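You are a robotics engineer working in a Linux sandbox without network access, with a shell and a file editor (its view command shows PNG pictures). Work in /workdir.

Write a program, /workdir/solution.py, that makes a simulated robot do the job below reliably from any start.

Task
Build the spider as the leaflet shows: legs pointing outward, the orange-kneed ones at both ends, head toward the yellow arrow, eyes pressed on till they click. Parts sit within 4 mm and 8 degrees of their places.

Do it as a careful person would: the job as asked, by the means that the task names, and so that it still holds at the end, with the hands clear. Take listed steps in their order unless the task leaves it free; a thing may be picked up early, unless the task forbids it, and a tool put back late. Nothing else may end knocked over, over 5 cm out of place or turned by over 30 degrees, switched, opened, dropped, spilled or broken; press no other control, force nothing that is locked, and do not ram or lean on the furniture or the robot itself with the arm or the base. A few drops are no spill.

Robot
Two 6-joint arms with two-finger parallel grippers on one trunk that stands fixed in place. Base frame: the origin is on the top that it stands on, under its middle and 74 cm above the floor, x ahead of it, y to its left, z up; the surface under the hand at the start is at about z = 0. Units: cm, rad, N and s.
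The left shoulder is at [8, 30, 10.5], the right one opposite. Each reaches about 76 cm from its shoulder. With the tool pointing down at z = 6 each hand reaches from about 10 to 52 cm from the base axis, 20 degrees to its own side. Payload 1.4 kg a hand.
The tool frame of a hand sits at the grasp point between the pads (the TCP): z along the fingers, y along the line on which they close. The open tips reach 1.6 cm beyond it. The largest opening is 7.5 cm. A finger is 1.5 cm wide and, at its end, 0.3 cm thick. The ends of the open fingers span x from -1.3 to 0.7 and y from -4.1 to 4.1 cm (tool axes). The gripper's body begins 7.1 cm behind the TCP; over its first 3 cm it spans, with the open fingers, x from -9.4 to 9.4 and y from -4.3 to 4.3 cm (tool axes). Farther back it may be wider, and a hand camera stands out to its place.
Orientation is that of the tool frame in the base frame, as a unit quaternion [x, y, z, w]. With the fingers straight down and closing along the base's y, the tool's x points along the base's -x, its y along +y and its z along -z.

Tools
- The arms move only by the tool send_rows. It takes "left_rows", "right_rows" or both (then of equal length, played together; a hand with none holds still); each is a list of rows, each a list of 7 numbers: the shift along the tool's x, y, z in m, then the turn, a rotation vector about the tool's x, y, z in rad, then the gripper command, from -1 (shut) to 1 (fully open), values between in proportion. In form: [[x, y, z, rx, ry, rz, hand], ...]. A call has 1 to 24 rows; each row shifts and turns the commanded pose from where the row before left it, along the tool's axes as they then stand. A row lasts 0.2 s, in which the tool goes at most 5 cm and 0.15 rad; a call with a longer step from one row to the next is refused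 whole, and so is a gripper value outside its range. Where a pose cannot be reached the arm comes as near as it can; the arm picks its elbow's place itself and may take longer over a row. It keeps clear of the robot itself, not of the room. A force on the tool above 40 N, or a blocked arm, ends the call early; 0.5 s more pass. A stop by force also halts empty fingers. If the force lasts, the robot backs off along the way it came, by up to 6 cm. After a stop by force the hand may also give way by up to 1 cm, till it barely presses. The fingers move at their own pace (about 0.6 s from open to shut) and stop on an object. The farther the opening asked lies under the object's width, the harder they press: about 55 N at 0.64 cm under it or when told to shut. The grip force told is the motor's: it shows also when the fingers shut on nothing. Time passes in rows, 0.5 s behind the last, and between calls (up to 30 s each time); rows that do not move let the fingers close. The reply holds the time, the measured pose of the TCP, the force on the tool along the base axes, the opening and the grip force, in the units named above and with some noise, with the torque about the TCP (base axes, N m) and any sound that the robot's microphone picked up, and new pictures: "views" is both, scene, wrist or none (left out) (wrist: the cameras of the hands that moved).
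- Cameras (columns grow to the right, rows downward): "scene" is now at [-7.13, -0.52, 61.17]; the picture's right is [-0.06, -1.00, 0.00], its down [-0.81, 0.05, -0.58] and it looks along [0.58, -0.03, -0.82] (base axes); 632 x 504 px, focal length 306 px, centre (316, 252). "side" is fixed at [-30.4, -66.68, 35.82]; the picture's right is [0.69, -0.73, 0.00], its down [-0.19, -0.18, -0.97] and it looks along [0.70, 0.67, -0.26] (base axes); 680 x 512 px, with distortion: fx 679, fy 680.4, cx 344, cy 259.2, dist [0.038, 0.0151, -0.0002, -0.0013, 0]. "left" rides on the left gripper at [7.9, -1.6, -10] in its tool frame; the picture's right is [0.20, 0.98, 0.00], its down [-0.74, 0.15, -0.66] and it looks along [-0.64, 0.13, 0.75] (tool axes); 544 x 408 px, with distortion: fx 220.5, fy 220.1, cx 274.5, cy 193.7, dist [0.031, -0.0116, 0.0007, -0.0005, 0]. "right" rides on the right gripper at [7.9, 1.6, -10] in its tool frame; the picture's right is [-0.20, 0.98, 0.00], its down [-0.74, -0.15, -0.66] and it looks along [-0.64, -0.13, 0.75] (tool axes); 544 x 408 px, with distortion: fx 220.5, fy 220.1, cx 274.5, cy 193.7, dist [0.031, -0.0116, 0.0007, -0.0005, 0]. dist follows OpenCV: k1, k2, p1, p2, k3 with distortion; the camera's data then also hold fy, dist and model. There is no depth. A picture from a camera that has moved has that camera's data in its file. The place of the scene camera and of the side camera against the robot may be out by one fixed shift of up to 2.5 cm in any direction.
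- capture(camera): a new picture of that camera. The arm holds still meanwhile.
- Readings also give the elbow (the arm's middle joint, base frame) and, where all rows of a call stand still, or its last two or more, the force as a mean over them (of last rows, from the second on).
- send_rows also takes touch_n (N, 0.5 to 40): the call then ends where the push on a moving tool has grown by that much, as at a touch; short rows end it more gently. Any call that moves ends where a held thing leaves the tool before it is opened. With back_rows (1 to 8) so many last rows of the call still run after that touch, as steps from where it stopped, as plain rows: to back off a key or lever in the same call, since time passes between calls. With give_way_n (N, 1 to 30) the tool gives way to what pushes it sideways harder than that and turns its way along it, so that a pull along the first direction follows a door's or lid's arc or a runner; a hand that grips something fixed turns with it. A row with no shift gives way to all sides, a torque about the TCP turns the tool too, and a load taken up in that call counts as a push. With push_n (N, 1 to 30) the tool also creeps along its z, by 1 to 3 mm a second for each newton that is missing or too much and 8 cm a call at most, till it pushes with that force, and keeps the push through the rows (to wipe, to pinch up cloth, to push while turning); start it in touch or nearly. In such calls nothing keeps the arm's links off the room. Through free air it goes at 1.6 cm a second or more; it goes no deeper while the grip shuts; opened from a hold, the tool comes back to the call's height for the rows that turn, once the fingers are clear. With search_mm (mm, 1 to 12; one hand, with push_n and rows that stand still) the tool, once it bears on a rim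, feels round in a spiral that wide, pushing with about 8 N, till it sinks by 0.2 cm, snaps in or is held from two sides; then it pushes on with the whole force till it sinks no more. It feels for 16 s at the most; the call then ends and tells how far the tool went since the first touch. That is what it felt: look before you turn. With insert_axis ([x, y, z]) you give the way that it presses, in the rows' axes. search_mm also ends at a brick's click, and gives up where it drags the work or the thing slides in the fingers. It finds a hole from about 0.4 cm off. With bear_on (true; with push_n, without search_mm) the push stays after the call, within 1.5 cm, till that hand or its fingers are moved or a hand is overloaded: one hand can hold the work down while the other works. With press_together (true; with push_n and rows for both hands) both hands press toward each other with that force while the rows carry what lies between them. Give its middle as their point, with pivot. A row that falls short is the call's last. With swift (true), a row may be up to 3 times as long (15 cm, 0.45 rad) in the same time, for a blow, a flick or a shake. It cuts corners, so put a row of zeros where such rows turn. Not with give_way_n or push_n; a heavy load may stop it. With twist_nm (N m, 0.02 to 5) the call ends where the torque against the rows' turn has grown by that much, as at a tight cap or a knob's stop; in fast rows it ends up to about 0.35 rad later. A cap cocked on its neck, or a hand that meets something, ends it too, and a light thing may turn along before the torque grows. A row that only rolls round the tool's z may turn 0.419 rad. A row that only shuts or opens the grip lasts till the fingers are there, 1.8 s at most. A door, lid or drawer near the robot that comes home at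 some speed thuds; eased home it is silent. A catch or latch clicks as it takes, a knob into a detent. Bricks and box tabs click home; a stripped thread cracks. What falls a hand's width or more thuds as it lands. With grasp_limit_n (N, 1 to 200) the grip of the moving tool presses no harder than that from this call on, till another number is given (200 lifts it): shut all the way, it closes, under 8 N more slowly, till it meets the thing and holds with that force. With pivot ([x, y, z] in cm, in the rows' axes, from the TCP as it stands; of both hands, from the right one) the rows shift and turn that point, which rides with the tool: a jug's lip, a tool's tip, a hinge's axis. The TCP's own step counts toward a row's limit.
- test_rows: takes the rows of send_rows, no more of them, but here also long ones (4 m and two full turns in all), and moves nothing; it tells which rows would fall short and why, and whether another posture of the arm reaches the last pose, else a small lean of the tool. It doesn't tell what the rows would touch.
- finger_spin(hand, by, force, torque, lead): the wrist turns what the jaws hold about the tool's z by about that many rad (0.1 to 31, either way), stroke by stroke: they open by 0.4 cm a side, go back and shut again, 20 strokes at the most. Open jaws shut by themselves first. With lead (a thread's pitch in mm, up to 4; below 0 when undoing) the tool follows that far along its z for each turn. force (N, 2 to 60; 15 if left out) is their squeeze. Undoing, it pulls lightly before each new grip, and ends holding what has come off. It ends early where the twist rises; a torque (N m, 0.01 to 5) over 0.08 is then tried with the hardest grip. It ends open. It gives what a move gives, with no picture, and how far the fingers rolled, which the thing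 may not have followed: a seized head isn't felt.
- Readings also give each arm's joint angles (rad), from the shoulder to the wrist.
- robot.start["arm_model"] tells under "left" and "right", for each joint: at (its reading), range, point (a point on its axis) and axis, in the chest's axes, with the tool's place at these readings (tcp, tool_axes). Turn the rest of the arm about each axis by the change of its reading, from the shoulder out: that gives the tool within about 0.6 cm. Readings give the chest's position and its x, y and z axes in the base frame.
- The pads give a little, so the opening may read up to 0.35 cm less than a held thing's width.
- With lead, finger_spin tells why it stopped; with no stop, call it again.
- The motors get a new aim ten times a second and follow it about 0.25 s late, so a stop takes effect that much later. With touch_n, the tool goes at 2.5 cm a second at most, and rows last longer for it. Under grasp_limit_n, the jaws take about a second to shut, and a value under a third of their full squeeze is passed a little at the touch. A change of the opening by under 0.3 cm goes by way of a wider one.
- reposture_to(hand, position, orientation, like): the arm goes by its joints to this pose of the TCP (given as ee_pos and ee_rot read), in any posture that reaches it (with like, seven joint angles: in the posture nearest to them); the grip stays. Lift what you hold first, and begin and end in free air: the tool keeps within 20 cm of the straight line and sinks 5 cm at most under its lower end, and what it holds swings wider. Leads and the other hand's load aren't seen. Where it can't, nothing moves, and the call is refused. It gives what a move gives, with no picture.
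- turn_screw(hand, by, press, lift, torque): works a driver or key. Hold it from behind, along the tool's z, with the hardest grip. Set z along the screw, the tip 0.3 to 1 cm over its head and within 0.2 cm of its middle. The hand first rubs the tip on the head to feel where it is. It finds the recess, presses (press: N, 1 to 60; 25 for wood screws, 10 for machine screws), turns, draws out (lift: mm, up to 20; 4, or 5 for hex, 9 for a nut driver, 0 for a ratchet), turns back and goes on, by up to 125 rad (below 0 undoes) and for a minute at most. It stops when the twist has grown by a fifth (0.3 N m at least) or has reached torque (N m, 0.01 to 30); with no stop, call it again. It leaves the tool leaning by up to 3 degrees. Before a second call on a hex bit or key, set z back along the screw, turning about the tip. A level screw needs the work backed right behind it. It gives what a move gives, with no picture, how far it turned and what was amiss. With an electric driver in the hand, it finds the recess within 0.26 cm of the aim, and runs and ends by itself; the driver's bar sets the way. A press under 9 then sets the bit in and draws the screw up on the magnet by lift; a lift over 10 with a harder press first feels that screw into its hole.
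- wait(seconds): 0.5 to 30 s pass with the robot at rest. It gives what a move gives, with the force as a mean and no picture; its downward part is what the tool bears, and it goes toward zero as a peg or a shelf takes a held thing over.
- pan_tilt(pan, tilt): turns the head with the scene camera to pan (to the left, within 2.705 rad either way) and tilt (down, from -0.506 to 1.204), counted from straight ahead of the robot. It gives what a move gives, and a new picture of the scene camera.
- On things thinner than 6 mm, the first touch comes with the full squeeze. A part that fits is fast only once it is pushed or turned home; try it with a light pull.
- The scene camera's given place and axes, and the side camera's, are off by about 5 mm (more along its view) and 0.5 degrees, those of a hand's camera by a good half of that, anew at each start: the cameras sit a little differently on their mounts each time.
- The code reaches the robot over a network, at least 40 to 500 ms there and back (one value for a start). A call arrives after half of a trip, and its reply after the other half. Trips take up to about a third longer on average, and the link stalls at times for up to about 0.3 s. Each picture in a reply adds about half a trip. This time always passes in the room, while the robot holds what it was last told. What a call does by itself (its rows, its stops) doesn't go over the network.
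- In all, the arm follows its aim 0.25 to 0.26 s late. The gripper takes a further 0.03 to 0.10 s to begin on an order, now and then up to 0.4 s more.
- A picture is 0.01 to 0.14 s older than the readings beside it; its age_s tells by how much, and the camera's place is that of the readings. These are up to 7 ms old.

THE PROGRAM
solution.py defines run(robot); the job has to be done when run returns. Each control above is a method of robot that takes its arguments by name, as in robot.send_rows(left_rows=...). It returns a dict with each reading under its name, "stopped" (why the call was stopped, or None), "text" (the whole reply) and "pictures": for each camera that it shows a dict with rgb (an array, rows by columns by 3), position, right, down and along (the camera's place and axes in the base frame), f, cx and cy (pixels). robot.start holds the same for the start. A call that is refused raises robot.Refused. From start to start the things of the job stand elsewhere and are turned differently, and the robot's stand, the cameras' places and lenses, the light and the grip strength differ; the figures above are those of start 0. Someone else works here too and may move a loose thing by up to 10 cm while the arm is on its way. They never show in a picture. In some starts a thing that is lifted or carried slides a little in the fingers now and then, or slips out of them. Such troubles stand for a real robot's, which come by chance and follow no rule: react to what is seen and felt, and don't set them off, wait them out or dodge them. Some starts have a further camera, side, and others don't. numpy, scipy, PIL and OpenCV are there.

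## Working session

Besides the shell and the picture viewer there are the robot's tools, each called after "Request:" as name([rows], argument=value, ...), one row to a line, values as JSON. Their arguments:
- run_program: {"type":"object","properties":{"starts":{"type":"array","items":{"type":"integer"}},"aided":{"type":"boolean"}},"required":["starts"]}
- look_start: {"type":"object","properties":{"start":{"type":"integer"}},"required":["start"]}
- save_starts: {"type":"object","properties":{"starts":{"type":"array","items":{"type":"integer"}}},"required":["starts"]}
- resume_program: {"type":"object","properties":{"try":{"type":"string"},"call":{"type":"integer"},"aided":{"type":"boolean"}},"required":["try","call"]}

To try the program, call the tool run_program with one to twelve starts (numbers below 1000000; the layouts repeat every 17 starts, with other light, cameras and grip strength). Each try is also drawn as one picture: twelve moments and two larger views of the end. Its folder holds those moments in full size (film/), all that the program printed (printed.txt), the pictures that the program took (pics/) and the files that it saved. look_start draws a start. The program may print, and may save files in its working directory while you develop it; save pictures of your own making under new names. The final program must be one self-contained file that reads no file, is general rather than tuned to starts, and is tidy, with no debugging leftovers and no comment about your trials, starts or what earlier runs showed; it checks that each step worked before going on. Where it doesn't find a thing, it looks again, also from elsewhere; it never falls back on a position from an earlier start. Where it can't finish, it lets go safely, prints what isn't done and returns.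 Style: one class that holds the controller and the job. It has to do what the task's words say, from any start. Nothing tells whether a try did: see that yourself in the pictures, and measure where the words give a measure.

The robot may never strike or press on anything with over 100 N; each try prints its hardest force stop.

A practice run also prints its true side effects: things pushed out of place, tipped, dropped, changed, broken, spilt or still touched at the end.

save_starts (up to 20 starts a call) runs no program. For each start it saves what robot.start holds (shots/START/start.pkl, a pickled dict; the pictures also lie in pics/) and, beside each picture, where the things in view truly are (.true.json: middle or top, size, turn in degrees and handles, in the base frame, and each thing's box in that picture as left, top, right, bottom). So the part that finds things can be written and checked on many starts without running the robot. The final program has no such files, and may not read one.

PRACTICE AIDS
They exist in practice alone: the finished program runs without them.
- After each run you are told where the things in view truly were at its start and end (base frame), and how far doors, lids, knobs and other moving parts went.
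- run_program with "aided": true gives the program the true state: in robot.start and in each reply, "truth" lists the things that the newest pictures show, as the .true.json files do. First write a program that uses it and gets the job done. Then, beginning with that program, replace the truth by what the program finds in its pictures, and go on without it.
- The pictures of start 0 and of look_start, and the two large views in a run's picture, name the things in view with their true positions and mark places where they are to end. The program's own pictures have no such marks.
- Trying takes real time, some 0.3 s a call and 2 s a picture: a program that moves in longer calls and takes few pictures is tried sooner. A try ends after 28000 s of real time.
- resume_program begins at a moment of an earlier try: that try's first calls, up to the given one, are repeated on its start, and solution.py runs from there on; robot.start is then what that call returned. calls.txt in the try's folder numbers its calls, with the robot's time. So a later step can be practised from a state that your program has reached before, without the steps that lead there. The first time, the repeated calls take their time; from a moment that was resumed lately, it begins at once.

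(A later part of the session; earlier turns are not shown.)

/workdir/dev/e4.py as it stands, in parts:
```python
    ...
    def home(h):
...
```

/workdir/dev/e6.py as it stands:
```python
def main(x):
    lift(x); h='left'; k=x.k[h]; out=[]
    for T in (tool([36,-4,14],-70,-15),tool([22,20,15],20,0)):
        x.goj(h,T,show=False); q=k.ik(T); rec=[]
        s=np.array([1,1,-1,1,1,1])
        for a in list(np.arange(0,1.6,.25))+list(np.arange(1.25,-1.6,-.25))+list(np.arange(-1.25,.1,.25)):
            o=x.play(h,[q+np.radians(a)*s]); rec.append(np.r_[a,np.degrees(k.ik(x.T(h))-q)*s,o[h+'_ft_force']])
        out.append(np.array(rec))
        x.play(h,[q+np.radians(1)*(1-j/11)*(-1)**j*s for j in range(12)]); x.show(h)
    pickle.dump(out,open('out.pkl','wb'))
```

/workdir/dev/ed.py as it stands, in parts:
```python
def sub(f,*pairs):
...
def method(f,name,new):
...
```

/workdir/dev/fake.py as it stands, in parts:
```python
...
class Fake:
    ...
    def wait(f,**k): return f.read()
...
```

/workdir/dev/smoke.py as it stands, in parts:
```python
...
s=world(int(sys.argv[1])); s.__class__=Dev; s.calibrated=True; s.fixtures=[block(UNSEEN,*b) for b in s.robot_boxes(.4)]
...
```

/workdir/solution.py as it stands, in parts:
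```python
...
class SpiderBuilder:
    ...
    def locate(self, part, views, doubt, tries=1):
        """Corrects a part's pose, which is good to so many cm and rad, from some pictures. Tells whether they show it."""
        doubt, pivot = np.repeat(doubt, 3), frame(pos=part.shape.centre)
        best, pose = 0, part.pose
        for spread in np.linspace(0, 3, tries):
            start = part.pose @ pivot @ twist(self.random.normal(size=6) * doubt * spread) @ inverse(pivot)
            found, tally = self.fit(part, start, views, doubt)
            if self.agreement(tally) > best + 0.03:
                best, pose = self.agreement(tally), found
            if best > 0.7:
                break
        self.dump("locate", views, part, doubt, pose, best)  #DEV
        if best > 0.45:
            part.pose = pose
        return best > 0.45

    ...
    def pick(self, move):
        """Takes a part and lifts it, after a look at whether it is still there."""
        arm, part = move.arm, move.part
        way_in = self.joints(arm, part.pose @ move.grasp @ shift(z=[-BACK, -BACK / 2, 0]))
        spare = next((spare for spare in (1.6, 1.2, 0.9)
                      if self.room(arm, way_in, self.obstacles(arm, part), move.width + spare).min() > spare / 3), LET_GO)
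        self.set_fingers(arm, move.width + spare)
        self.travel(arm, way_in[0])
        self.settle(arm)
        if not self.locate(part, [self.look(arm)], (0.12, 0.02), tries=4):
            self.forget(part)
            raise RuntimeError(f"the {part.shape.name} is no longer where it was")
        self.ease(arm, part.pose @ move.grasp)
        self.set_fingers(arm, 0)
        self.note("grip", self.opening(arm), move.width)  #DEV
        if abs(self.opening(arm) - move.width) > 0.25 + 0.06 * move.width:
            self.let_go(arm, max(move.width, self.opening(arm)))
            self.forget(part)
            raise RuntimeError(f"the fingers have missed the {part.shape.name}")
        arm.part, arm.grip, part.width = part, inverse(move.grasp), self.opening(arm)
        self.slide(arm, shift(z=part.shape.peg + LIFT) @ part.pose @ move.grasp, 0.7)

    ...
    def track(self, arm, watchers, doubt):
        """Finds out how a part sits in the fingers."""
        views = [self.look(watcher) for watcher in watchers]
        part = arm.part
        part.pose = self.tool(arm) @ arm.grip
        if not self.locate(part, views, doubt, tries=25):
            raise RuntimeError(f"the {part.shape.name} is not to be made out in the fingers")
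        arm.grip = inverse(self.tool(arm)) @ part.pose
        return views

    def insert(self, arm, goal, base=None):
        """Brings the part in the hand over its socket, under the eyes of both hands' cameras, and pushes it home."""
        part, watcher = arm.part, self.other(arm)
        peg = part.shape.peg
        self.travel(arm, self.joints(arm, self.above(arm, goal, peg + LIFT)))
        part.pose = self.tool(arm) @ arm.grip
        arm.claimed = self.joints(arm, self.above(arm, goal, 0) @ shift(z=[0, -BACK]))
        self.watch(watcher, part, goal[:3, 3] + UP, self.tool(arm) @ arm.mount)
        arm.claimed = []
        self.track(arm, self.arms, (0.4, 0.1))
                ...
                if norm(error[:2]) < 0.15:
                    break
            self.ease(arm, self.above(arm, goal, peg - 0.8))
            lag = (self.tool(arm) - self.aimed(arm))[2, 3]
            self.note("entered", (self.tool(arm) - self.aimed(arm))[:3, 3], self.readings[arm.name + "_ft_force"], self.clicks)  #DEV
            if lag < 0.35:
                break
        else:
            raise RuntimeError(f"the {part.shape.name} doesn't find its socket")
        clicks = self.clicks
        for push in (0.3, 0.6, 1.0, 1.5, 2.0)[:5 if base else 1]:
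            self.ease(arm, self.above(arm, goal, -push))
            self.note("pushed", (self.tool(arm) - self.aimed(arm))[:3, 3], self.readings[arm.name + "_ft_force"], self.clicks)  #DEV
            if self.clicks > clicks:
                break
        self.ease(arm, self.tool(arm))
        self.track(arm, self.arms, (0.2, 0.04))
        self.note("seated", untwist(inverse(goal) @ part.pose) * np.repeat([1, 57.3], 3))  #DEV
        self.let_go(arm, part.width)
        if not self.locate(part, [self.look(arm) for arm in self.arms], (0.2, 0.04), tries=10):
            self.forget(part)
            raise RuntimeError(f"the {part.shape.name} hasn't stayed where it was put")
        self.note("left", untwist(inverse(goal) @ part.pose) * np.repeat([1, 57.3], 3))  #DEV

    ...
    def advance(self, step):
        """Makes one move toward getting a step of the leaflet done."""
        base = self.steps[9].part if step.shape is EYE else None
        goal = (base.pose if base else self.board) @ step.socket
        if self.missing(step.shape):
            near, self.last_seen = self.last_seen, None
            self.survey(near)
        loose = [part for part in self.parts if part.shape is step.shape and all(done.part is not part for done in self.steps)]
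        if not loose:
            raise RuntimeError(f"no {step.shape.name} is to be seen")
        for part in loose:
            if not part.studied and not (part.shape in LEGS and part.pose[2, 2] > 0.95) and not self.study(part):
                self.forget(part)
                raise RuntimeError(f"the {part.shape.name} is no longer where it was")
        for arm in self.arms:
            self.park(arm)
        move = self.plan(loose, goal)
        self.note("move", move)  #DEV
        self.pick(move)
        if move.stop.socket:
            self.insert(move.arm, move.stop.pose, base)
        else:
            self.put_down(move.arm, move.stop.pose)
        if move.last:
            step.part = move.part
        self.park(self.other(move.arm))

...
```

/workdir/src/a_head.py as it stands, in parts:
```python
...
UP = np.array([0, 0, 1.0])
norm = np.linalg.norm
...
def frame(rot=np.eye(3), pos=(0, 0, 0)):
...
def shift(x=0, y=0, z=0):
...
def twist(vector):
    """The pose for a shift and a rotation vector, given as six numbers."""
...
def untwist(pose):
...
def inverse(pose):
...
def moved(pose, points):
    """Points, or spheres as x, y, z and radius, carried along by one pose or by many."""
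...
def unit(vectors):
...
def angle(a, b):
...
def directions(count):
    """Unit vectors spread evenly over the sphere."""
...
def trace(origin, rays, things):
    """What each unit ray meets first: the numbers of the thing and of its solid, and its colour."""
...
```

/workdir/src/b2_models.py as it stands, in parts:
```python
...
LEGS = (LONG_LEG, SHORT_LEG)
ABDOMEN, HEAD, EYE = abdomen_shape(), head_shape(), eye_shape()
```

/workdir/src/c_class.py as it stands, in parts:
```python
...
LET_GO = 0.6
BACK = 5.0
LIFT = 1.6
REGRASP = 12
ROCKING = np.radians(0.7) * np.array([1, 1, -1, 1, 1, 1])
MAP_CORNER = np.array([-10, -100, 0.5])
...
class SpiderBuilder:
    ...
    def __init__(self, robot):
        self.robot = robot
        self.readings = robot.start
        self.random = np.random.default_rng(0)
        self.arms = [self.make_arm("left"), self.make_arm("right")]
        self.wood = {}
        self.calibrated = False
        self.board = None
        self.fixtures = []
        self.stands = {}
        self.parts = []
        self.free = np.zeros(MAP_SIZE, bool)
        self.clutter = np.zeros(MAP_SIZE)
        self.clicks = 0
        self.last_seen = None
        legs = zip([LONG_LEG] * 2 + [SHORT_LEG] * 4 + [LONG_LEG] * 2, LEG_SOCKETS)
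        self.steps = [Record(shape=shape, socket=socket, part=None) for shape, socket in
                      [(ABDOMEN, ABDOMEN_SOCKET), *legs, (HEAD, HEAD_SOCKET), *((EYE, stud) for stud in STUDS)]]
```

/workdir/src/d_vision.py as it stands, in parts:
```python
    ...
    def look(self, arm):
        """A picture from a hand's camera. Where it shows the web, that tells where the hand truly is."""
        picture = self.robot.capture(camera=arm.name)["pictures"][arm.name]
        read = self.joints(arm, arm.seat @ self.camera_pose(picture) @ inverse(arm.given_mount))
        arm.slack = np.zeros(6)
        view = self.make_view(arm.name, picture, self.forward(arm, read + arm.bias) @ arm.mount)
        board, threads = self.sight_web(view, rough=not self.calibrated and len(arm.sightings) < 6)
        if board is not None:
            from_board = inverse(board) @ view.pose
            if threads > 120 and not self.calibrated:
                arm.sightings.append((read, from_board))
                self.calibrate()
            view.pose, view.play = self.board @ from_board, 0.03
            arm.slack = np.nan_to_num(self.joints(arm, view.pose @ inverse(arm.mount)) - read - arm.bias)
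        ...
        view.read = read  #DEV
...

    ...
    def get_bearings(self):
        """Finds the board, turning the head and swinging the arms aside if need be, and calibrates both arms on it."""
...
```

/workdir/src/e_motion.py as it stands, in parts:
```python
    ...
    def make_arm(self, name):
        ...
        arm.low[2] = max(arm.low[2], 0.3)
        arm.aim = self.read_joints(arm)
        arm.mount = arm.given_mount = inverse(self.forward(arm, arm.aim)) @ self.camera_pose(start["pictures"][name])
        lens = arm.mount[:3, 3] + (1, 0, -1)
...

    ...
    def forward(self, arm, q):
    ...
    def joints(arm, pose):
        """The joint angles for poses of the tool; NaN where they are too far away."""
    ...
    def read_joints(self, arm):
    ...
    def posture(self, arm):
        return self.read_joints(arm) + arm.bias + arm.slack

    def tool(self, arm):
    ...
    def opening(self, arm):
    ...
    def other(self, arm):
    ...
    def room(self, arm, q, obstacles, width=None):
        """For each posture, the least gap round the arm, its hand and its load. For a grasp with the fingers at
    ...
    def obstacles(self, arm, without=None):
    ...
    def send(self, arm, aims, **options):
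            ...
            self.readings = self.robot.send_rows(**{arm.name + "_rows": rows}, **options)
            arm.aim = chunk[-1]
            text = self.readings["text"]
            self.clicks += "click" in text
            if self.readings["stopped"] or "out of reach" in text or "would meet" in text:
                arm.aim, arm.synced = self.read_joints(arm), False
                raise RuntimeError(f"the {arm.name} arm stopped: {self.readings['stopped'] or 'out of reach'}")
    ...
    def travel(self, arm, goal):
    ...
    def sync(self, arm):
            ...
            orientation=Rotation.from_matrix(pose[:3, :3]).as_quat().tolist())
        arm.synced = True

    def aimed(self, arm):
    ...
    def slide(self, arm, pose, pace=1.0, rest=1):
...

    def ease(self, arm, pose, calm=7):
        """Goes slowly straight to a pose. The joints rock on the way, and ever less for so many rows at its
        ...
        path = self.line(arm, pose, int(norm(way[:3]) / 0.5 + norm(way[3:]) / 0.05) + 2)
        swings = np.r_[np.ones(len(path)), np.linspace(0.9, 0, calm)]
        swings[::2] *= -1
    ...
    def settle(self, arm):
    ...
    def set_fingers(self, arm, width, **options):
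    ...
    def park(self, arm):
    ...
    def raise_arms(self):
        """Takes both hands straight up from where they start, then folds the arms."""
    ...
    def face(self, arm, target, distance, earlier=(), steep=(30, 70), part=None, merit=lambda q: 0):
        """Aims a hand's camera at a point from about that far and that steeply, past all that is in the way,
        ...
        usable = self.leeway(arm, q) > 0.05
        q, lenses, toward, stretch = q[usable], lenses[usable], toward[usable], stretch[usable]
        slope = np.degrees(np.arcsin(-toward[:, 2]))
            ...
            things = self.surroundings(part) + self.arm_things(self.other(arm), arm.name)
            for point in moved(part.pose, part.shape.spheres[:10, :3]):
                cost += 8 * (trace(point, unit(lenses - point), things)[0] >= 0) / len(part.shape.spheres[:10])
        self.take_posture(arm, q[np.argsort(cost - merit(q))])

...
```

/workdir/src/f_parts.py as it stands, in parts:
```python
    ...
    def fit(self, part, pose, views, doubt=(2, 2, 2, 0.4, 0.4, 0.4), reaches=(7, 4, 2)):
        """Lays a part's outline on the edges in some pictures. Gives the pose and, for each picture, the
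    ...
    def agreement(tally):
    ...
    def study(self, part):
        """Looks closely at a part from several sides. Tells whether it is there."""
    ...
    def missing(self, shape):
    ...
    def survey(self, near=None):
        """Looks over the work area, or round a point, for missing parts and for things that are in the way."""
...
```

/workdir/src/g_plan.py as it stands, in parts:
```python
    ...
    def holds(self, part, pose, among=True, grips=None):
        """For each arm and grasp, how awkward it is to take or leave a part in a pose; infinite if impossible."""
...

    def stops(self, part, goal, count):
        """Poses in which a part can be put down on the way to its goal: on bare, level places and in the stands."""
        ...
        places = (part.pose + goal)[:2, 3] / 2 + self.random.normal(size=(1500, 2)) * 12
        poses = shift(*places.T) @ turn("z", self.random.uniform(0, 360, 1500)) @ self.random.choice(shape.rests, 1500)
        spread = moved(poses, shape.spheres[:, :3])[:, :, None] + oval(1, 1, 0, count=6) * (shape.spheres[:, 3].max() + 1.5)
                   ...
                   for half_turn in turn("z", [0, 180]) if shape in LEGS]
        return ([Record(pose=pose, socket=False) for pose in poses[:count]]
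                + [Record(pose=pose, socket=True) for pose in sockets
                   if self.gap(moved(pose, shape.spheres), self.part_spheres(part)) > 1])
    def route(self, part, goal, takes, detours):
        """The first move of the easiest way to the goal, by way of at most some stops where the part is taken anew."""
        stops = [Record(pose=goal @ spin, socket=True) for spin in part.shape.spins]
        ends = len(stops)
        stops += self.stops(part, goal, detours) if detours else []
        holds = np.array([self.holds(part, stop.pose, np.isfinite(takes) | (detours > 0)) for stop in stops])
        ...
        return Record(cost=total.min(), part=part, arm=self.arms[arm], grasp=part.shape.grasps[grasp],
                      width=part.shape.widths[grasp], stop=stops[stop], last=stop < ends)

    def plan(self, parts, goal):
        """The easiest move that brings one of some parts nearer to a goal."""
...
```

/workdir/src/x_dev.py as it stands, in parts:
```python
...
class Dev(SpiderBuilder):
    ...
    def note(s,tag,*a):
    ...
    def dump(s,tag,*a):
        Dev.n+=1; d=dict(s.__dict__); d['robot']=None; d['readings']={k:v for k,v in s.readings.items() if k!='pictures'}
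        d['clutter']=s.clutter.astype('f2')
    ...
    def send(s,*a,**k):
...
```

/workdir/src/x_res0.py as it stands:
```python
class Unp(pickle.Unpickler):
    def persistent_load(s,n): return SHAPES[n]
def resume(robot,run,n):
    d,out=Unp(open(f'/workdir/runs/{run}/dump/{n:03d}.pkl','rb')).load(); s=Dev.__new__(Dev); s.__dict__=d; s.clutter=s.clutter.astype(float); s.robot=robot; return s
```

View /workdir/start0/pics/000_scene.png

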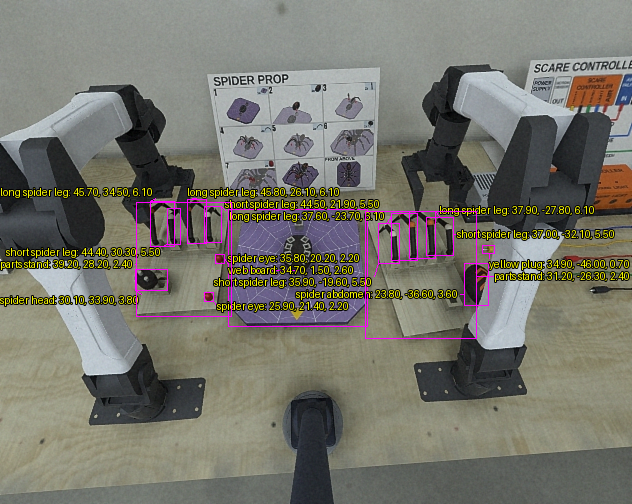

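```bash
cd /workdir; cat dev/ed.py dev/dv.py dev/w1.py dev/p1.py dev/smoke.py dev/fake.py; ls runs; ls runs/015_start0 runs/015_start0/film
```

```text
def sub(f,*pairs):
    f='/workdir/src/'+f; t=open(f).read()
    for a,b in zip(pairs[::2],pairs[1::2]):
        assert t.count(a)==1,(t.count(a),a)
        t=t.replace(a,b)
    open(f,'w').write(t)
def method(f,name,new):
    import re
    f='/workdir/src/'+f; t=open(f).read()
    m=re.search(r'(    @staticmethod\n)?    def '+name+r'\(.*?\n\n(?=    [@d#]|\n|\Z)',t,re.S); assert m,name
    open(f,'w').write(t[:m.start()]+(new.strip('\n')+'\n\n' if new.strip() else '')+t[m.end():])
import sys,pickle,time; sys.path.insert(0,'/workdir')
from solution import *
import solution
np.set_printoptions(precision=2,suppress=True,linewidth=170)
def load(run,f='out.pkl'):
    d,out=pickle.load(open(f'/workdir/runs/{run}/{f}','rb')); s=SpiderBuilder.__new__(SpiderBuilder); s.__dict__=d; return s,out
def save(f,im): cv2.imwrite('/workdir/tmp/'+f,np.ascontiguousarray(im[...,::-1]) if im.ndim==3 else im)
def grid(ims,c):
    ims=list(ims)
    while len(ims)%c: ims.append(ims[0]*0)
    return np.vstack([np.hstack(ims[i:i+c]) for i in range(0,len(ims),c)])
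def dots(im,uv,c=(0,255,0),r=1):
    for p in uv.reshape(-1,2): cv2.circle(im,tuple(int(a) for a in np.rint(p*8)),int(r*8),c,-1,cv2.LINE_AA,3)
    return im
PAL=np.array([[230,230,230],[0,0,0],[255,0,0],[255,140,0],[255,255,0],[130,60,220],[150,170,110],[0,160,200]],'u1')
def crop(s,v,c,r,n=240,img=None):
    z=np.array(c)-v.pose[:3,3]; d=norm(z); z/=d; a=unit(np.cross(z,[0,0,1.])); b=np.cross(z,a)
    g=np.linspace(-r,r,n); X=np.array(c)+g[None,:,None]*a+g[:,None,None]*b
    uv=s.project(v,X).astype('f4'); im=cv2.remap(v.rgb if img is None else img,uv[...,0],uv[...,1],cv2.INTER_CUBIC)
    im=(255*(im/255.)**.7).astype('u1')
    cv2.putText(im,'d%.0f az%.0f el%.0f'%(d,np.degrees(np.arctan2(-z[1],-z[0])),np.degrees(np.arcsin(-z[2]))),(3,12),0,.4,(255,0,0),1); return im
class Unp(pickle.Unpickler):
    def persistent_load(s,n): return {x.name:x for x in (*LEGS,ABDOMEN,HEAD,EYE)}[n]
def dump(run,n):
    import glob
    d,out=Unp(open(glob.glob(f'/workdir/runs/{run}/dump/{int(n):03d}.pkl')[0],'rb')).load(); s=SpiderBuilder.__new__(SpiderBuilder); s.__dict__=d; s.clutter=s.clutter.astype(float); s.dump=s.note=lambda *a:0; return s,out[1:]
# w1.py run r n n n : overlay around the part's origin
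from dv import *
import os
run,r=sys.argv[1],float(sys.argv[2]); ims=[]; n=330
def over(s,v,part,pose,c,r,n):
    P,N,C=s.showing_edges(v,part,pose); im=crop(s,v,c,r,n)
    z=c-v.pose[:3,3]; d=norm(z); z/=d; a=unit(np.cross(z,[0,0,1.])); b=np.cross(z,a)
    f=lambda X:(((X-v.pose[:3,3])@np.c_[a,b])/((X-v.pose[:3,3])@z)[:,None]*d/r+1)/2*(n-1)
    dots(im,f(moved(pose,s.outline(v,part.shape,pose)[0])),(0,120,255),.5)
    if len(P):
        g,ok=s.match_edges(v,s.project(v,moved(pose,P)),N,C,2); ok&=abs(g)<1.5; uv=f(moved(pose,P)); dots(im,uv[ok],r=.8); dots(im,uv[~ok],(255,0,255),.8)
    for S,h in [(x,.45) for x in LEG_SOCKETS]+[(HEAD_SOCKET,.56),(ABDOMEN_SOCKET,.675)]: dots(im,f(moved(s.board@S,square(h,0))),(255,0,0),1)
    return im
for k in sys.argv[3:]:
    s,(V,p,doubt,pose,best)=dump(run,k)
    if "REFIT" in os.environ: p0=pose; pose,t=s.fit(p,pose,V,doubt); print(k,best,t.tolist(),untwist(inverse(p0)@pose)*np.repeat([10,57.3],3))
    for v in V: ims.append(over(s,v,p,pose,moved(pose,(0,0,-1) if r<4 and p.shape is not EYE else p.shape.centre)[0],r,n)); cv2.putText(ims[-1],'#%s %s'%(k,v.camera),(3,n-5),0,.4,(255,0,0),1)
save('a.png',grid(ims,min(4,len(ims))))
# offline plan check from truth
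from dv import *
import json
SH={'long spider leg':LONG_LEG,'short spider leg':SHORT_LEG,'spider abdomen':ABDOMEN,'spider head':HEAD,'spider eye':EYE}
def truth(n):
    T={}
    import glob
    for f in glob.glob(f'/workdir/shots/{n}/pics/*.true.json'):
        for t in json.load(open(f))['things']: T[(t['name'],tuple(t['centre']))]=t
    return list(T.values())
def world(n):
    from fake import Fake
    f=Fake(n); s=SpiderBuilder(f); s.raise_arms(); s.clutter+=9
    for t in truth(n):
        if t['name']=='web board': s.board=shift(*t['centre'][:2])@turn('z',t['yaw'])
        if t['name'] in SH:
            sh=SH[t['name']]; R=np.eye(4)
            if t['tilt']>20: R=sh.rests[np.argmin(abs(angle(sh.rests[:,:3,2],UP)-t['tilt']))].copy(); R[:3,3]=0
            s.parts.append(Record(shape=sh,studied=False,pose=frame(pos=t['centre'])@turn('z',t['yaw'])@R@frame(pos=-(sh.corners.min(0)+sh.corners.max(0))/2)))
    s.find_stands(); return s
if __name__=='__main__':
  for n in map(int,sys.argv[1:]):
    s=world(n); out=[]; t0=time.time()
    for st in s.steps:
        for k in range(5):
            goal=(s.steps[9].part.pose if st.shape is EYE and s.steps[9].part else s.board@HEAD_SOCKET if st.shape is EYE else s.board)@st.socket
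            P=[p for p in s.parts if p.shape is st.shape and all(x.part is not p for x in s.steps)]
            if not P: out.append('--'); break
            try: m=s.plan(P,goal)
            except RuntimeError as e: out.append('FAIL '+st.shape.name); break
            out.append('%s%s%.0f(%.0f>%.0f)%s'%(st.shape.name[0],m.arm.name[0].upper(),m.cost,angle((m.part.pose@m.grasp)[:3,2],-UP),angle((m.stop.pose@m.grasp)[:3,2],-UP),('' if st.shape is not HEAD else 'w%.1f'%m.width)+('' if m.last else '..')))
            m.part.pose=m.stop.pose
            if m.last: st.part=m.part; break
    print(n,' '.join(out),'%.0fs'%(time.time()-t0),flush=True)
from p1 import *
import os; os.chdir('/tmp'); os.system('rm -f log.txt')
s=world(int(sys.argv[1])); s.__class__=Dev; s.calibrated=True; s.fixtures=[block(UNSEEN,*b) for b in s.robot_boxes(.4)]
for p in s.parts: p.studied=True
Dev.sight_web=lambda s,v,rough:(None,0); Dev.dump=lambda *a:0
Dev.fit=lambda s,p,pose,v,*a,**k:(pose,np.array([[100,100]]*2))
pk=Dev.pick
def pick(s,m): s.w=m.width; pk(s,m)
Dev.pick=pick; s.w=0
Dev.opening=lambda s,a: s.readings[a.name+'_opening'] or s.w
s.raise_arms=s.get_bearings=lambda:0
s.build(); print(s.readings['time'],s.robot.calls,time.process_time())
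# kinematic stand-in for the robot: no physics, pictures are the start's own
from dv import *
class Fake:
    class Refused(Exception): pass
    def __init__(f,n):
        f.start=pickle.load(open(f'/workdir/shots/{n}/start.pkl','rb')); f.r=dict(f.start,stopped=None,text='',time=0); f.calls=0
        f.T={h:frame(Rotation.from_quat(f.r[h+'_ee_rot']).as_matrix(),f.r[h+'_ee_pos']) for h in('left','right')}
        f.M={h:inverse(f.T[h])@SpiderBuilder.camera_pose(f.start['pictures'][h]) for h in f.T}
    def read(f):
        f.calls+=1
        for h,T in f.T.items(): f.r[h+'_ee_pos']=T[:3,3]; f.r[h+'_ee_rot']=Rotation.from_matrix(T[:3,:3]).as_quat()
        return dict(f.r)
    def send_rows(f,**k):
        for h in f.T:
            for row in k.get(h+'_rows',[]):
                assert norm(row[:3])<.05 and norm(row[3:6])<.15,row
                f.T[h]=f.T[h]@twist(np.array(row[:6])*np.repeat([100,1],3)); f.r[h+'_opening']=(row[6]+1)*3.75; f.r['time']+=.2
        return f.read()
    def reposture_to(f,hand,position,orientation,like): f.T[hand]=frame(Rotation.from_quat(orientation).as_matrix(),position); return f.read()
    def pan_tilt(f,**k): return f.read()
    def wait(f,**k): return f.read()
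    def test_rows(f,**k): return dict(text='every row is in reach')
    def capture(f,camera):
        p=dict(f.start['pictures'][camera])
        if camera in f.T: C=f.T[camera]@f.M[camera]; p.update(right=C[:3,0],down=C[:3,1],along=C[:3,2],position=C[:3,3])
        return dict(pictures={camera:p})
if __name__=='__main__':
    import os; os.chdir('/tmp')
    SpiderBuilder.sight_web=lambda s,v,rough:(s.board,200)
    run(Fake(0))
002_start0
003_start0
004_start0
004_start16
005_start0
005_start12
005_start16
005_start7
006_start0
006_start12
006_start16
006_start7
007_start1
007_start2
007_start3
007_start4
007_start5
007_start6
008_start12
008_start3
008_start7
009_start12
009_start3
009_start7
010_start12
010_start3
010_start7
011_start12
011_start3
011_start7
012_start0
013_start20
013_start26
013_start29
014_start20
014_start26
015_start0
016_start0
017_start0
018_start0
runs/015_start0:
calls.txt
dump
film
film.png
log.txt
pics
printed.txt
solution.py

runs/015_start0/film:
00_0s.png
01_17s.png
02_51s.png
03_87s.png
04_115s.png
05_150s.png
06_193s.png
07_266s.png
08_330s.png
09_433s.png
10_538s.png
11_650s.png
```

```bash
cd /workdir; grep -v identify runs/015_start0/log.txt | cut -c1-150 | head -90; cat runs/018_start0/log.txt | cut -c1-220
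```

```text
2   TEXT left joints allow a turn about the tool's z of: [2.094, -2.094]
4   TEXT left joints allow a turn about the tool's z of: [2.094, -2.094]
5   TEXT left joints allow a turn about the tool's z of: [2.269, -2.269]
8   TEXT right joints allow a turn about the tool's z of: [2.094, -2.094]
10   TEXT right joints allow a turn about the tool's z of: [2.094, -2.094]
12   TEXT right joints allow a turn about the tool's z of: [2.269, -2.269]
16   TEXT left joints allow a turn about the tool's z of: [2.269, -2.269]
17   TEXT right joints allow a turn about the tool's z of: [2.269, -2.269]
21   TEXT left joints allow a turn about the tool's z of: [3.316, -0.698]
30   TEXT left joints allow a turn about the tool's z of: [1.396, -2.793]
34   TEXT left joints allow a turn about the tool's z of: [0.175, -4.014]
44   TEXT left joints allow a turn about the tool's z of: [0.349, -3.84]
51   TEXT left joints allow a turn about the tool's z of: [1.571, -2.618]
55   TEXT left joints allow a turn about the tool's z of: [2.618, -1.571]
59   TEXT left joints allow a turn about the tool's z of: [2.443, -1.745]
67   TEXT left joints allow a turn about the tool's z of: [3.84, -0.349]
74   TEXT left joints allow a turn about the tool's z of: [1.396, -2.793]
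81   TEXT left joints allow a turn about the tool's z of: [4.014, -0.175]
90   TEXT left joints allow a turn about the tool's z of: [3.84, -0.349]
93   TEXT left joints allow a turn about the tool's z of: [3.316, -0.873]
96   TEXT left joints allow a turn about the tool's z of: [2.094, -2.269]
100   TEXT right joints allow a turn about the tool's z of: [1.047, -3.142]
108   TEXT right joints allow a turn about the tool's z of: [3.142, -0.873]
118   TEXT right joints allow a turn about the tool's z of: [2.094, -2.094]
122   TEXT right joints allow a turn about the tool's z of: [1.047, -3.142]
126   TEXT right joints allow a turn about the tool's z of: [0.175, -1.047]
132   TEXT right joints allow a turn about the tool's z of: [2.094, -2.094]
137   TEXT right joints allow a turn about the tool's z of: [3.665, -0.524]
142   TEXT right joints allow a turn about the tool's z of: [2.443, -1.745]
146   TEXT right joints allow a turn about the tool's z of: [1.222, -2.967]
150   TEXT right joints allow a turn about the tool's z of: [0.524, -3.665]
153   TEXT right joints allow a turn about the tool's z of: [0.873, -3.142]
156   TEXT right joints allow a turn about the tool's z of: [2.094, -2.269]
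159   TEXT left joints allow a turn about the tool's z of: [1.047, -3.316]
164   TEXT left joints allow a turn about the tool's z of: [2.967, -1.222]
166   TEXT left joints allow a turn about the tool's z of: [2.793, -1.571]
172   TEXT left joints allow a turn about the tool's z of: [3.84, -0.349]
175   TEXT left joints allow a turn about the tool's z of: [3.316, -1.222]
179   TEXT left joints allow a turn about the tool's z of: [4.014, -0.175]
183   TEXT left joints allow a turn about the tool's z of: [3.142, -1.047]
188   TEXT left joints allow a turn about the tool's z of: [0.349, -4.014]
193   TEXT left joints allow a turn about the tool's z of: [2.094, -2.269]
196   TEXT right joints allow a turn about the tool's z of: [3.142, -1.222]
199   TEXT right joints allow a turn about the tool's z of: [2.793, -1.396]
202   TEXT right joints allow a turn about the tool's z of: [1.92, -2.269]
206   TEXT right joints allow a turn about the tool's z of: [0.349, -3.84]
208   TEXT right joints allow a turn about the tool's z of: [0.175, -1.396]
217   TEXT right joints allow a turn about the tool's z of: [3.665, -0.698]
224   TEXT right joints allow a turn about the tool's z of: [1.222, -3.491]
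224      #1 survey
248   TEXT right joints allow a turn about the tool's z of: [1.047, -3.316]
254   TEXT right joints allow a turn about the tool's z of: [4.014, -0.349]
260   TEXT right joints allow a turn about the tool's z of: [2.967, -1.571]
260      #2 study
266   TEXT right joints allow a turn about the tool's z of: [2.094, -2.269]
266 MOVE abdomen right cost 26.2 w5.7 [ 23.19 -36.89   1.75] tilt 0 > [36.08 -6.82  3.2 ] tool 8>8 False
268   TEXT right joints allow a turn about the tool's z of: [2.094, -2.269]
270   TEXT right joints allow a turn about the tool's z of: [2.443, -1.92]
273   TEXT right joints allow a turn about the tool's z of: [2.443, -1.92]
273      #3 locate abdomen 0.92 [0.1] [-0.03  0.03  0.21 -0.98 -0.46  0.13]
278   TEXT right joints allow a turn about the tool's z of: [2.443, -1.92]
280   TEXT right joints allow a turn about the tool's z of: [2.443, -1.92]
280    grip 5.64 5.7
282   TEXT right joints allow a turn about the tool's z of: [2.443, -1.92]
288   TEXT right joints allow a turn about the tool's z of: [1.571, -2.443]
288      #4 locate abdomen 0.84 [0.03] [ 0.07  0.    0.21  0.51  0.14 -0.13]
292   TEXT right joints allow a turn about the tool's z of: [1.571, -2.443]
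293   TEXT right joints allow a turn about the tool's z of: [1.571, -2.443]
296   TEXT right joints allow a turn about the tool's z of: [1.745, -2.443]
301   TEXT right joints allow a turn about the tool's z of: [1.571, -2.618]
306   TEXT right joints allow a turn about the tool's z of: [3.84, -0.175]
315   TEXT right joints allow a turn about the tool's z of: [0.698, -3.491]
315      #5 study
322   TEXT right joints allow a turn about the tool's z of: [2.094, -2.269]
322 MOVE abdomen right cost 1.5 w5.7 [36.08 -6.6   3.3 ] tilt 0 > [44.47  0.84  3.45] tool 30>30 True
324   TEXT right joints allow a turn about the tool's z of: [2.094, -2.269]
327   TEXT right joints allow a turn about the tool's z of: [1.571, -2.618]
330   TEXT right joints allow a turn about the tool's z of: [1.571, -2.618]
330      #6 locate abdomen 0.75 [0.03] [ 0.03 -0.09  0.   -0.55 -0.07 -0.13]
335   TEXT right joints allow a turn about the tool's z of: [1.571, -2.618]
337   TEXT right joints allow a turn about the tool's z of: [1.571, -2.618]
337    grip 5.64 5.7
339   TEXT right joints allow a turn about the tool's z of: [1.571, -2.618]
342   TEXT right joints allow a turn about the tool's z of: [1.222, -2.793]
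345   TEXT left joints allow a turn about the tool's z of: [1.92, -2.443]
345      #7 locate abdomen 0.68 [0.03, 0.03] [ 0.08  0.04 -0.09 -0.26  0.08  0.08]
350   TEXT right joints allow a turn about the tool's z of: [1.222, -2.967]
350      #8 locate abdomen 0.66 [0.03, 0.03] [ 0.03  0.07 -0.03  0.42  0.2   0.29]
350    hover [ 0.15 -0.02  0.27] [-0.1  -0.09  0.39]
354   TEXT right joints allow a turn about the tool's z of: [1.222, -2.967]
652      #1 locate short leg 0.84 [0.03, 0.03] [-0.01  0.06  0.   -0.08  0.03  0.04]
675 off [ 0. -0.] h[-1.1 -0.3 -0.3] h[0.3 0.3 2.4] LAND[ 1.1 -0.1 0.5] r0.3[ 0.2 -0.2 -0.4] r0.5[-0.5 0.6 -8.6]
702 off [ 0. -0.] h[0.3 0.6 0.3] h[-1.1 -0.5 -0.2] h[0.1 1. 0.3] LAND[0.9 0.6 0.2] r0.3[-0. 0.2 -0.7] r0.5[ -0.9 0.7 -12.2]
728 off [ 0. -0.] h[-0.3 1.2 0.6] h[ 0.4 -0.7 -2.6] h[0.1 1.6 2.2] LAND[-0.1 0.2 -0.8] r0.3[-0.2 0.4 -0.9] r0.5[ -0.8 0.7 -10.7]
759 off [-0. 0.] h[-0.2 -1.3 0.8] h[-1. 1.9 -0.4] h[0. 0.7 0. ] LAND[ 0.8 0.3 -0.1] r0.3[ 0.2 0.2 -0.6] r0.5[ 0.1 0.3 -0.8] r0.7[ -0.6 0.8 -10.9]
781 off [0. 0.] h[-0.8 -0.2 1. ] h[-0.1 0.3 -0.6] LAND[ 1.5 -0.3 0.5] r0.3[ 1. -0.3 -0.1] r0.5[-0.3 0.9 -8. ]
796 off [ 0. -0.] h[-0.5 0.3 0.8] LAND[ 0.1 0.9 -1.3] r0.3[-0.2 1. -7.1]
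806 off [-1.3 0.8] h[-0.3 -0. 1.9] LAND[-0.5 1.1 -4. ]
833 off [0.1 1.5] h[-1.5 0.8 2.1] h[-1.1 0.4 -0. ] h[ 1. -1.1 0. ] LAND[ 0.7 0.4 -0.4] r0.3[ 0.3 0.6 -0.8] r0.5[-0.1 1.2 -7.7]
871 off [-1.3 -0.8] h[-1.6 2.4 0.3] h[-0.7 -0.5 0.8] h[ 0.1 -0.8 0.3] LAND[-0.7 -1.7 0.9] r0.3[ 0.1 -2. 0.9] r0.5[ 1.3 -2.2 0.9] r0.7[ 2.1 -2.1 0.8] r0.9[ 2.1 -2.3 0.8] r1.1[ 2.2 -3.5 0.9]
909 off [ 1.5 -0.2] h[-1.9 -0.3 1.9] h[-0.3 1.6 0.3] h[ 0.3 -1. 0.4] LAND[ 1.7 -1.1 0.7] r0.3[ 2.2 -1.3 0.7] r0.5[ 2.3 -1.4 0.7] r0.7[ 2.2 -1.5 0.7] r0.9[ 2.2 -1.5 0.7] r1.1[ 2.3 -1.8 0.7]
932 off [-2.7 -0.5] h[-1.8 1.3 1.6] h[-0.3 -0.7 2. ] h[-0.4 0.8 -0.6] LAND[-1.1 0.2 -0.1] r0.3[ 0.3 1.8 -5.4]
955 off [-2.6 0.6] h[-2.3 0.1 2.1] h[-0.1 1.9 0.6] h[-0.4 0.2 0.4] LAND[-0.8 0.4 -0.1] r0.3[ 0.6 1.9 -4.5]
992 off [-1.7 -2.1] h[-2.4 0.5 1.9] h[-0.7 1.7 1.4] h[-0.4 -1. 0.1] LAND[-1.4 -3.2 0.8] r0.3[ 0. -3.6 0.8] r0.5[ 1.3 -3.9 0.8] r0.7[ 2.7 -2.8 0.7] r0.9[ 2.5 -2.4 0.6] r1.1[-0. -1.2 0.5]
1019 off [-2. 1.8] h[-2.2 0.7 1.8] h[-0.1 2.1 1.8] h[-0. -0.1 0.6] LAND[ 0.7 2.2 -2. ] r0.3[ 0.7 2.1 -3.2] r0.5[ 0.7 2.1 -3.5]
```

View /workdir/runs/015_start0/film/10_538s.png

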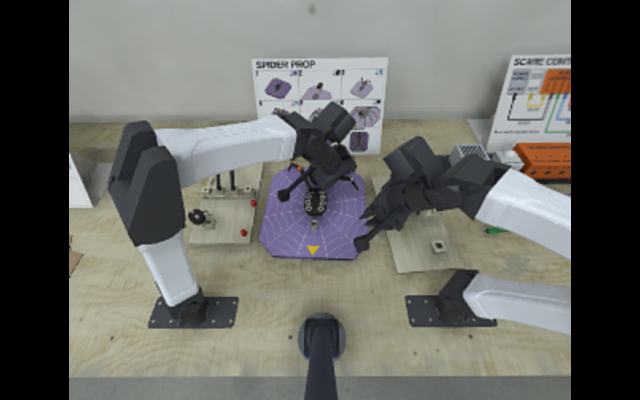

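```bash
cd /workdir/dev; cp -r ../src ../tmp/src_ctx4; python - <<'EOF'
from ed import *
sub('c_class.py','ROCKING = np.radians(0.7)','HOVER = 0.45\nROCKING = np.radians(1.1)')
sub('e_motion.py',
'        arm.aim = self.read_joints(arm)\n        arm.mount','        arm.aim = arm.read = self.read_joints(arm)\n        arm.mount',
'return self.read_joints(arm) + arm.bias + arm.slack','return arm.read + arm.bias + arm.slack',
'            arm.aim = chunk[-1]\n','            arm.aim, arm.read = chunk[-1], self.read_joints(arm)\n',
'arm.aim, arm.synced = self.read_joints(arm), False','arm.aim, arm.synced = arm.read, False',
'        arm.synced = True\n','        arm.read, arm.synced = self.read_joints(arm), True\n',
'def ease(self, arm, pose, calm=7):','def ease(self, arm, pose, calm=12, rocking=1.0):',
'swings = np.r_[np.ones(len(path)), np.linspace(0.9, 0, calm)]','swings = rocking * np.r_[np.ones(len(path)), np.linspace(1, 0, calm)]',
'q, lenses, toward, stretch = q[usable], lenses[usable], toward[usable], stretch[usable]','q, cameras, lenses, toward, stretch = (column[usable] for column in (q, cameras, lenses, toward, stretch))',
'''            for point in moved(part.pose, part.shape.spheres[:10, :3]):
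                cost += 8 * (trace(point, unit(lenses - point), things)[0] >= 0) / len(part.shape.spheres[:10])
''','''            spheres = moved(part.pose, part.shape.spheres)
            for points in (spheres[:12, :3], target + 0.7 * directions(5)):
                cost += 6 * np.mean([trace(point, unit(lenses - point), things)[0] >= 0 for point in points], axis=0)
            x, y, z, radius = np.moveaxis(moved(inverse(cameras), spheres), -1, 0)
            cost += 6 * ((np.abs(x) + radius > 1.15 * z) | (radius - y > 0.85 * z)).mean(1)
''')
method('e_motion.py','settle','''
    def nudge(self, arm, error=np.zeros(3)):
        """Shifts the aim by most of what the tool is off, and lets the joints settle."""
        self.ease(arm, frame(pos=0.7 * error) @ self.aimed(arm))

    def rub(self, arm, radii):
        """Aims the tool in level circles, so that a part which bears on the mouth of its socket slips in."""
        around = 1.19 * np.arange(len(radii)) + self.random.uniform(0, 2 * np.pi)
        poses = shift(radii * np.cos(around), radii * np.sin(around)) @ self.aimed(arm)
        self.send(arm, self.joints(arm, poses) - arm.bias - arm.slack)
''')
sub('d_vision.py','        arm.slack = np.zeros(6)\n','        arm.read, arm.slack = read, np.zeros(6)\n')
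sub('g_plan.py','def stops(self, part, goal, count):','def stops(self, part, goal, count, rests):',
'self.random.choice(shape.rests, 1500)','self.random.choice(rests, 1500)',
'self.stops(part, goal, detours) if','self.stops(part, goal, detours, part.shape.rests) if',
'''Record(pose=pose, socket=False) for''','''Record(pose=pose, socket=False, last=False) for''',
'''Record(pose=pose, socket=True) for''','''Record(pose=pose, socket=True, last=False) for''',
'''Record(pose=goal @ spin, socket=True) for''','''Record(pose=goal @ spin, socket=True, last=True) for''',
'stop=stops[stop], last=stop < ends)','stop=stops[stop])')
open('/workdir/src/g_plan.py','a').write('''    def refuge(self, arm):
        """A stop that suits the way in which a part sits in the fingers."""
        part = arm.part
        grips = Record(grasps=inverse(arm.grip)[None], widths=np.array([self.opening(arm)]), costs=np.zeros(1))
        as_held = frame(part.pose[:3, :3])
        for rests in (part.shape.rests, [shift(z=-moved(as_held, part.shape.corners)[:, 2].min()) @ as_held]):
            stops = self.stops(part, part.pose, 150, rests)
            costs = [self.holds(part, stop.pose, [[arm is one] for one in self.arms], grips).min() for stop in stops]
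            if np.isfinite(costs).any():
                return stops[np.argmin(costs)]
        raise RuntimeError(f"there is no place to put the {part.shape.name} down")

''')
EOF
cat > /workdir/src/h_job.py <<'EOF'
    # ---------------------------------------------------------------------------- handling

    def locate(self, part, views, doubt, tries=1):
        """Corrects a part's pose, which is good to so many cm and rad, from some pictures. Tells whether they show it."""
        doubt, pivot = np.repeat(doubt, 3), frame(pos=part.shape.centre)
        best, pose = 0, part.pose
        for spread in np.linspace(0, 3, tries):
            start = part.pose @ pivot @ twist(self.random.normal(size=6) * doubt * spread) @ inverse(pivot)
            found, tally = self.fit(part, start, views, doubt)
            if self.agreement(tally) > best + 0.03:
                best, pose = self.agreement(tally), found
            if best > 0.7:
                break
        self.dump("locate", views, part, doubt, pose, best)  #DEV
        if best > 0.45:
            part.pose = pose
        return best > 0.45

    def lost(self, part, how):
        """Forgets where a part is, so that it is looked for anew, and gives the trouble to raise."""
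        self.parts = [other for other in self.parts if other is not part]
        self.last_seen = moved(part.pose, part.shape.centre)[0]
        return RuntimeError(f"the {part.shape.name} {how}")

    def pick(self, move):
        """Takes hold of a part, after a look at whether it is still there."""
        arm, part = move.arm, move.part
        way_in = self.joints(arm, part.pose @ move.grasp @ shift(z=[-BACK, -BACK / 2, 0]))
        spare = next((spare for spare in (1.6, 1.2, 0.9)
                      if self.room(arm, way_in, self.obstacles(arm, part), move.width + spare).min() > spare / 3), LET_GO)
        self.set_fingers(arm, move.width + spare)
        self.travel(arm, way_in[0])
        self.nudge(arm)
        if not self.locate(part, [self.look(arm)], (0.12, 0.02), tries=4):
            raise self.lost(part, "is no longer where it was")
        self.ease(arm, part.pose @ move.grasp)
        for _ in range(2):
            error = (part.pose @ move.grasp - self.tool(arm))[:3, 3]
            self.note("at grasp", error)  #DEV
            if norm(error) < 0.13:
                break
            self.nudge(arm, error)
        self.set_fingers(arm, 0)
        self.note("grip", self.opening(arm), move.width)  #DEV
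        if abs(self.opening(arm) - move.width) > 0.25 + 0.06 * move.width:
            self.let_go(arm, max(move.width, self.opening(arm)))
            raise self.lost(part, "has escaped the fingers")
        arm.part, arm.grip = part, inverse(move.grasp)

    def let_go(self, arm, width):
        arm.part = None
        self.set_fingers(arm, width + LET_GO)
        self.ease(arm, self.aimed(arm) @ shift(z=-BACK), calm=0, rocking=0.6)

    @staticmethod
    def above(arm, goal, height):
        return shift(z=height) @ goal @ inverse(arm.grip)

    def track(self, arm, watchers, doubt):
        """Finds out how a part sits in the fingers."""
        views = [self.look(watcher) for watcher in watchers]
        part = arm.part
        part.pose = self.tool(arm) @ arm.grip
        if not self.locate(part, views, doubt, tries=25):
            raise RuntimeError(f"the {part.shape.name} is not to be made out in the fingers")
        arm.grip = inverse(self.tool(arm)) @ part.pose
        return views

    def watch(self, arm, goal):
        """Takes the other hand's camera to where it sees a socket across the view of this hand's."""
        target = goal[:3, 3] + UP
        watcher, along = self.other(arm), unit((target - (self.tool(arm) @ arm.mount)[:3, 3])[:2])

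        def across(q):
            return -3 * (unit((target - (self.forward(watcher, q) @ watcher.mount)[:, :3, 3])[:, :2]) @ along) ** 2

        arm.claimed = self.joints(arm, self.above(arm, goal, 0) @ shift(z=[0, -BACK]))
        try:
            self.face(watcher, target, 17, steep=(25, 50), part=arm.part, merit=across)
        finally:
            arm.claimed = []

    def hover(self, arm, goal, base):
        """Holds the part just over its socket, which may be on another part. Gives the socket's pose as last seen."""
        part = arm.part
        tip = (0, 0, 0 if base else -part.shape.peg)
        self.ease(arm, self.above(arm, goal, part.shape.peg + HOVER))
        for tolerance in (0.07, 0.08, 0.1, 0.12, np.inf):
            views = self.track(arm, self.arms, (0.2, 0.04))
            if base:
                socket = inverse(base.pose) @ goal
                self.locate(base, views, (0.1, 0.02))
                goal = base.pose @ socket
            error = (moved(shift(z=part.shape.peg + HOVER) @ goal, tip) - moved(part.pose, tip))[0]
            self.note("hover", error, np.degrees(untwist(inverse(goal) @ part.pose)[3:]))  #DEV
            if norm(error[:2]) < tolerance:
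                return goal
            self.nudge(arm, error)

    def sink(self, arm, goal, depth, radii):
        """Aims the part's seat so far below its place and rubs. Tells how far above its place it has stayed."""
        self.slide(arm, shift(z=(self.above(arm, goal, -depth) - self.aimed(arm))[2, 3]) @ self.aimed(arm), 0.3, rest=0)
        self.rub(arm, radii)
        self.look(arm)
        self.note("sunk", depth, max(radii), (self.tool(arm) @ arm.grip - goal)[:3, 3], self.readings[arm.name + "_ft_force"], self.clicks)  #DEV
        return (self.tool(arm) @ arm.grip - goal)[2, 3]

    def insert(self, arm, goal, base):
        """Brings the part in the hand over its socket, under the eyes of both hands' cameras, and pushes it home."""
        part, peg, clicks = arm.part, arm.part.shape.peg, self.clicks
        self.travel(arm, self.joints(arm, self.above(arm, goal, peg + LIFT)))
        part.pose = self.tool(arm) @ arm.grip
        self.watch(arm, goal)
        self.track(arm, self.arms, (0.4, 0.1))
        circles = np.r_[0.5, np.ones(9), 0.5, 0]
        for _ in range(5):
            goal = self.hover(arm, goal, base)
            if any(self.sink(arm, goal, 0.8 - peg, radius * circles) < peg - 0.4 for radius in (0.35, 0.5, 0.7)):
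                break
        else:
            raise RuntimeError(f"the {part.shape.name} doesn't find its socket")
        for depth in (0.5, 1, 1.6, 2.3, 3, 3.7, 4.4)[:7 if base else 3]:
            height = self.sink(arm, goal, depth, np.linspace(0.5, 0, 12))
            if self.clicks > clicks if base else height < 0.1:
                break
        self.ease(arm, self.tool(arm))
        self.track(arm, self.arms, (0.2, 0.04))
        self.note("seated", untwist(inverse(goal) @ part.pose) * np.repeat([1, 57.3], 3))  #DEV
        self.let_go(arm, self.opening(arm))
        if not self.locate(part, [self.look(arm) for arm in self.arms], (0.2, 0.04), tries=10):
            raise self.lost(part, "hasn't stayed where it was put")
        self.note("left", untwist(inverse(goal) @ part.pose) * np.repeat([1, 57.3], 3))  #DEV

    def put_down(self, arm, pose):
        part = arm.part
        self.travel(arm, self.joints(arm, self.above(arm, pose, part.shape.peg + LIFT)))
        self.track(arm, [arm], (0.1, 0.03))
        self.ease(arm, self.above(arm, pose, 0))
        part.pose, part.studied = pose, False
        self.let_go(arm, self.opening(arm))

    def deliver(self, arm, stop, base):
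        """Lifts the part in a hand and takes it to a stop. Where that fails twice, any other stop will do."""
        part = arm.part
        for attempt in range(5):
            try:
                if part.pose[2, 3] < 9:
                    self.slide(arm, shift(z=part.shape.peg + LIFT) @ self.tool(arm), 0.7)
                self.park(self.other(arm))
                stop = self.refuge(arm) if attempt > 1 else stop
                return self.insert(arm, stop.pose, base) if stop.socket else self.put_down(arm, stop.pose)
            except self.troubles as trouble:
                if not arm.part:
                    raise
                print(trouble)
                self.note("TROUBLE", trouble)  #DEV
                self.readings, part.pose = self.robot.wait(seconds=1.5), self.tool(arm) @ arm.grip
                if self.opening(arm) < 0.3:
                    arm.part = None
                    raise self.lost(part, "has slipped out of the fingers")

    # ----------------------------------------------------------------------------- the job

    def base(self, step):
        return self.steps[-3].part if step.shape is EYE else None

    def goal(self, step):
        return (self.base(step).pose if step.shape is EYE else self.board) @ step.socket

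    def in_place(self, step, part):
        error = untwist(inverse(self.goal(step)) @ part.pose)
        lean = angle(part.pose[:3, 2], UP) / 3 if step.shape is EYE else np.degrees(norm(error[3:]))
        return norm(error[:3]) < 0.33 and lean < 7

    def advance(self, step):
        """Makes one move toward getting a step of the leaflet done."""
        if self.missing(step.shape):
            near, self.last_seen = self.last_seen, None
            self.survey(near)
        loose = [part for part in self.parts if part.shape is step.shape and all(done.part is not part for done in self.steps)]
        if not loose:
            raise RuntimeError(f"no {step.shape.name} is to be seen")
        for part in loose:
            if not part.studied and not (part.shape in LEGS and part.pose[2, 2] > 0.95) and not self.study(part):
                raise self.lost(part, "is no longer where it was")
        for arm in self.arms:
            self.park(arm)
        move = self.plan(loose, self.goal(step))
        self.note("move", move)  #DEV
        self.pick(move)
        self.deliver(move.arm, move.stop, self.base(step))
        if not move.arm.part and self.in_place(step, move.part):
            step.part = move.part
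        self.park(self.other(move.arm))

    def build(self):
        self.raise_arms()
        self.get_bearings()
        for step in self.steps:
            for _ in range(7):
                try:
                    self.advance(step)
                except self.troubles as trouble:
                    print(trouble)
                if any(arm.part for arm in self.arms):
                    return
                if step.part:
                    break
            if step.shape is HEAD and not step.part:
                return
        for arm in self.arms:
            self.park(arm)
EOF
python - <<'EOF'
from ed import *
sub('c_class.py','        self.readings = robot.start\n','        self.readings = robot.start\n        self.troubles = (RuntimeError, robot.Refused)\n')
sub('x_dev.py','m.last)','m.stop.last)')
sub('g_plan.py','socket=False, last=False','socket=False, last=False ')
sub('g_plan.py','socket=False, last=False ','socket=False, last=False')
sub('x_dev.py',"d['robot']=None;","d['robot']=d['troubles']=None;")
sub('x_res0.py',"s.robot=robot;","s.robot=robot; s.troubles=(RuntimeError,robot.Refused);")
EOF
sed -i 's/m\.last/m.stop.last/g' p1.py; ../src/build.sh x_dev.py; timeout 500 python smoke.py 0; tail -12 /tmp/log.txt
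```

```text
no free way for the left arm
2798.5999999996457 1310 95.377530538
2746    sunk -0.8 0.35 [ 0.  -0.   0.8] [ 0.   0.1 -0.1] 0
2749    sunk 0.5 0.5 [ 0.  -0.  -0.5] [ 0.   0.1 -0.1] 0
2752    seated [ 0.   0.  -0.5  0.   0.   0. ]
2755    left [ 0.   0.  -0.5  0.   0.   0. ]
2762 MOVE head right cost 12.9 w0.8 [27.71  1.87  3.15] tilt 0 > [27.71  1.87  3.65] tool 45>45 True
2774    at grasp [-0.  0.  0.]
2774    grip 0.78 0.78
2783    hover [-0.  0.  0.] [0. 0. 0.]
2787    sunk -0.8 0.35 [ 0.  -0.   0.8] [ 0.   0.1 -0.1] 0
2790    sunk 0.5 0.5 [ 0.  -0.  -0.5] [ 0.   0.1 -0.1] 0
2793    seated [ 0.   0.  -0.5  0.   0.   0. ]
2796    left [ 0.   0.  -0.5  0.   0.   0. ]
```

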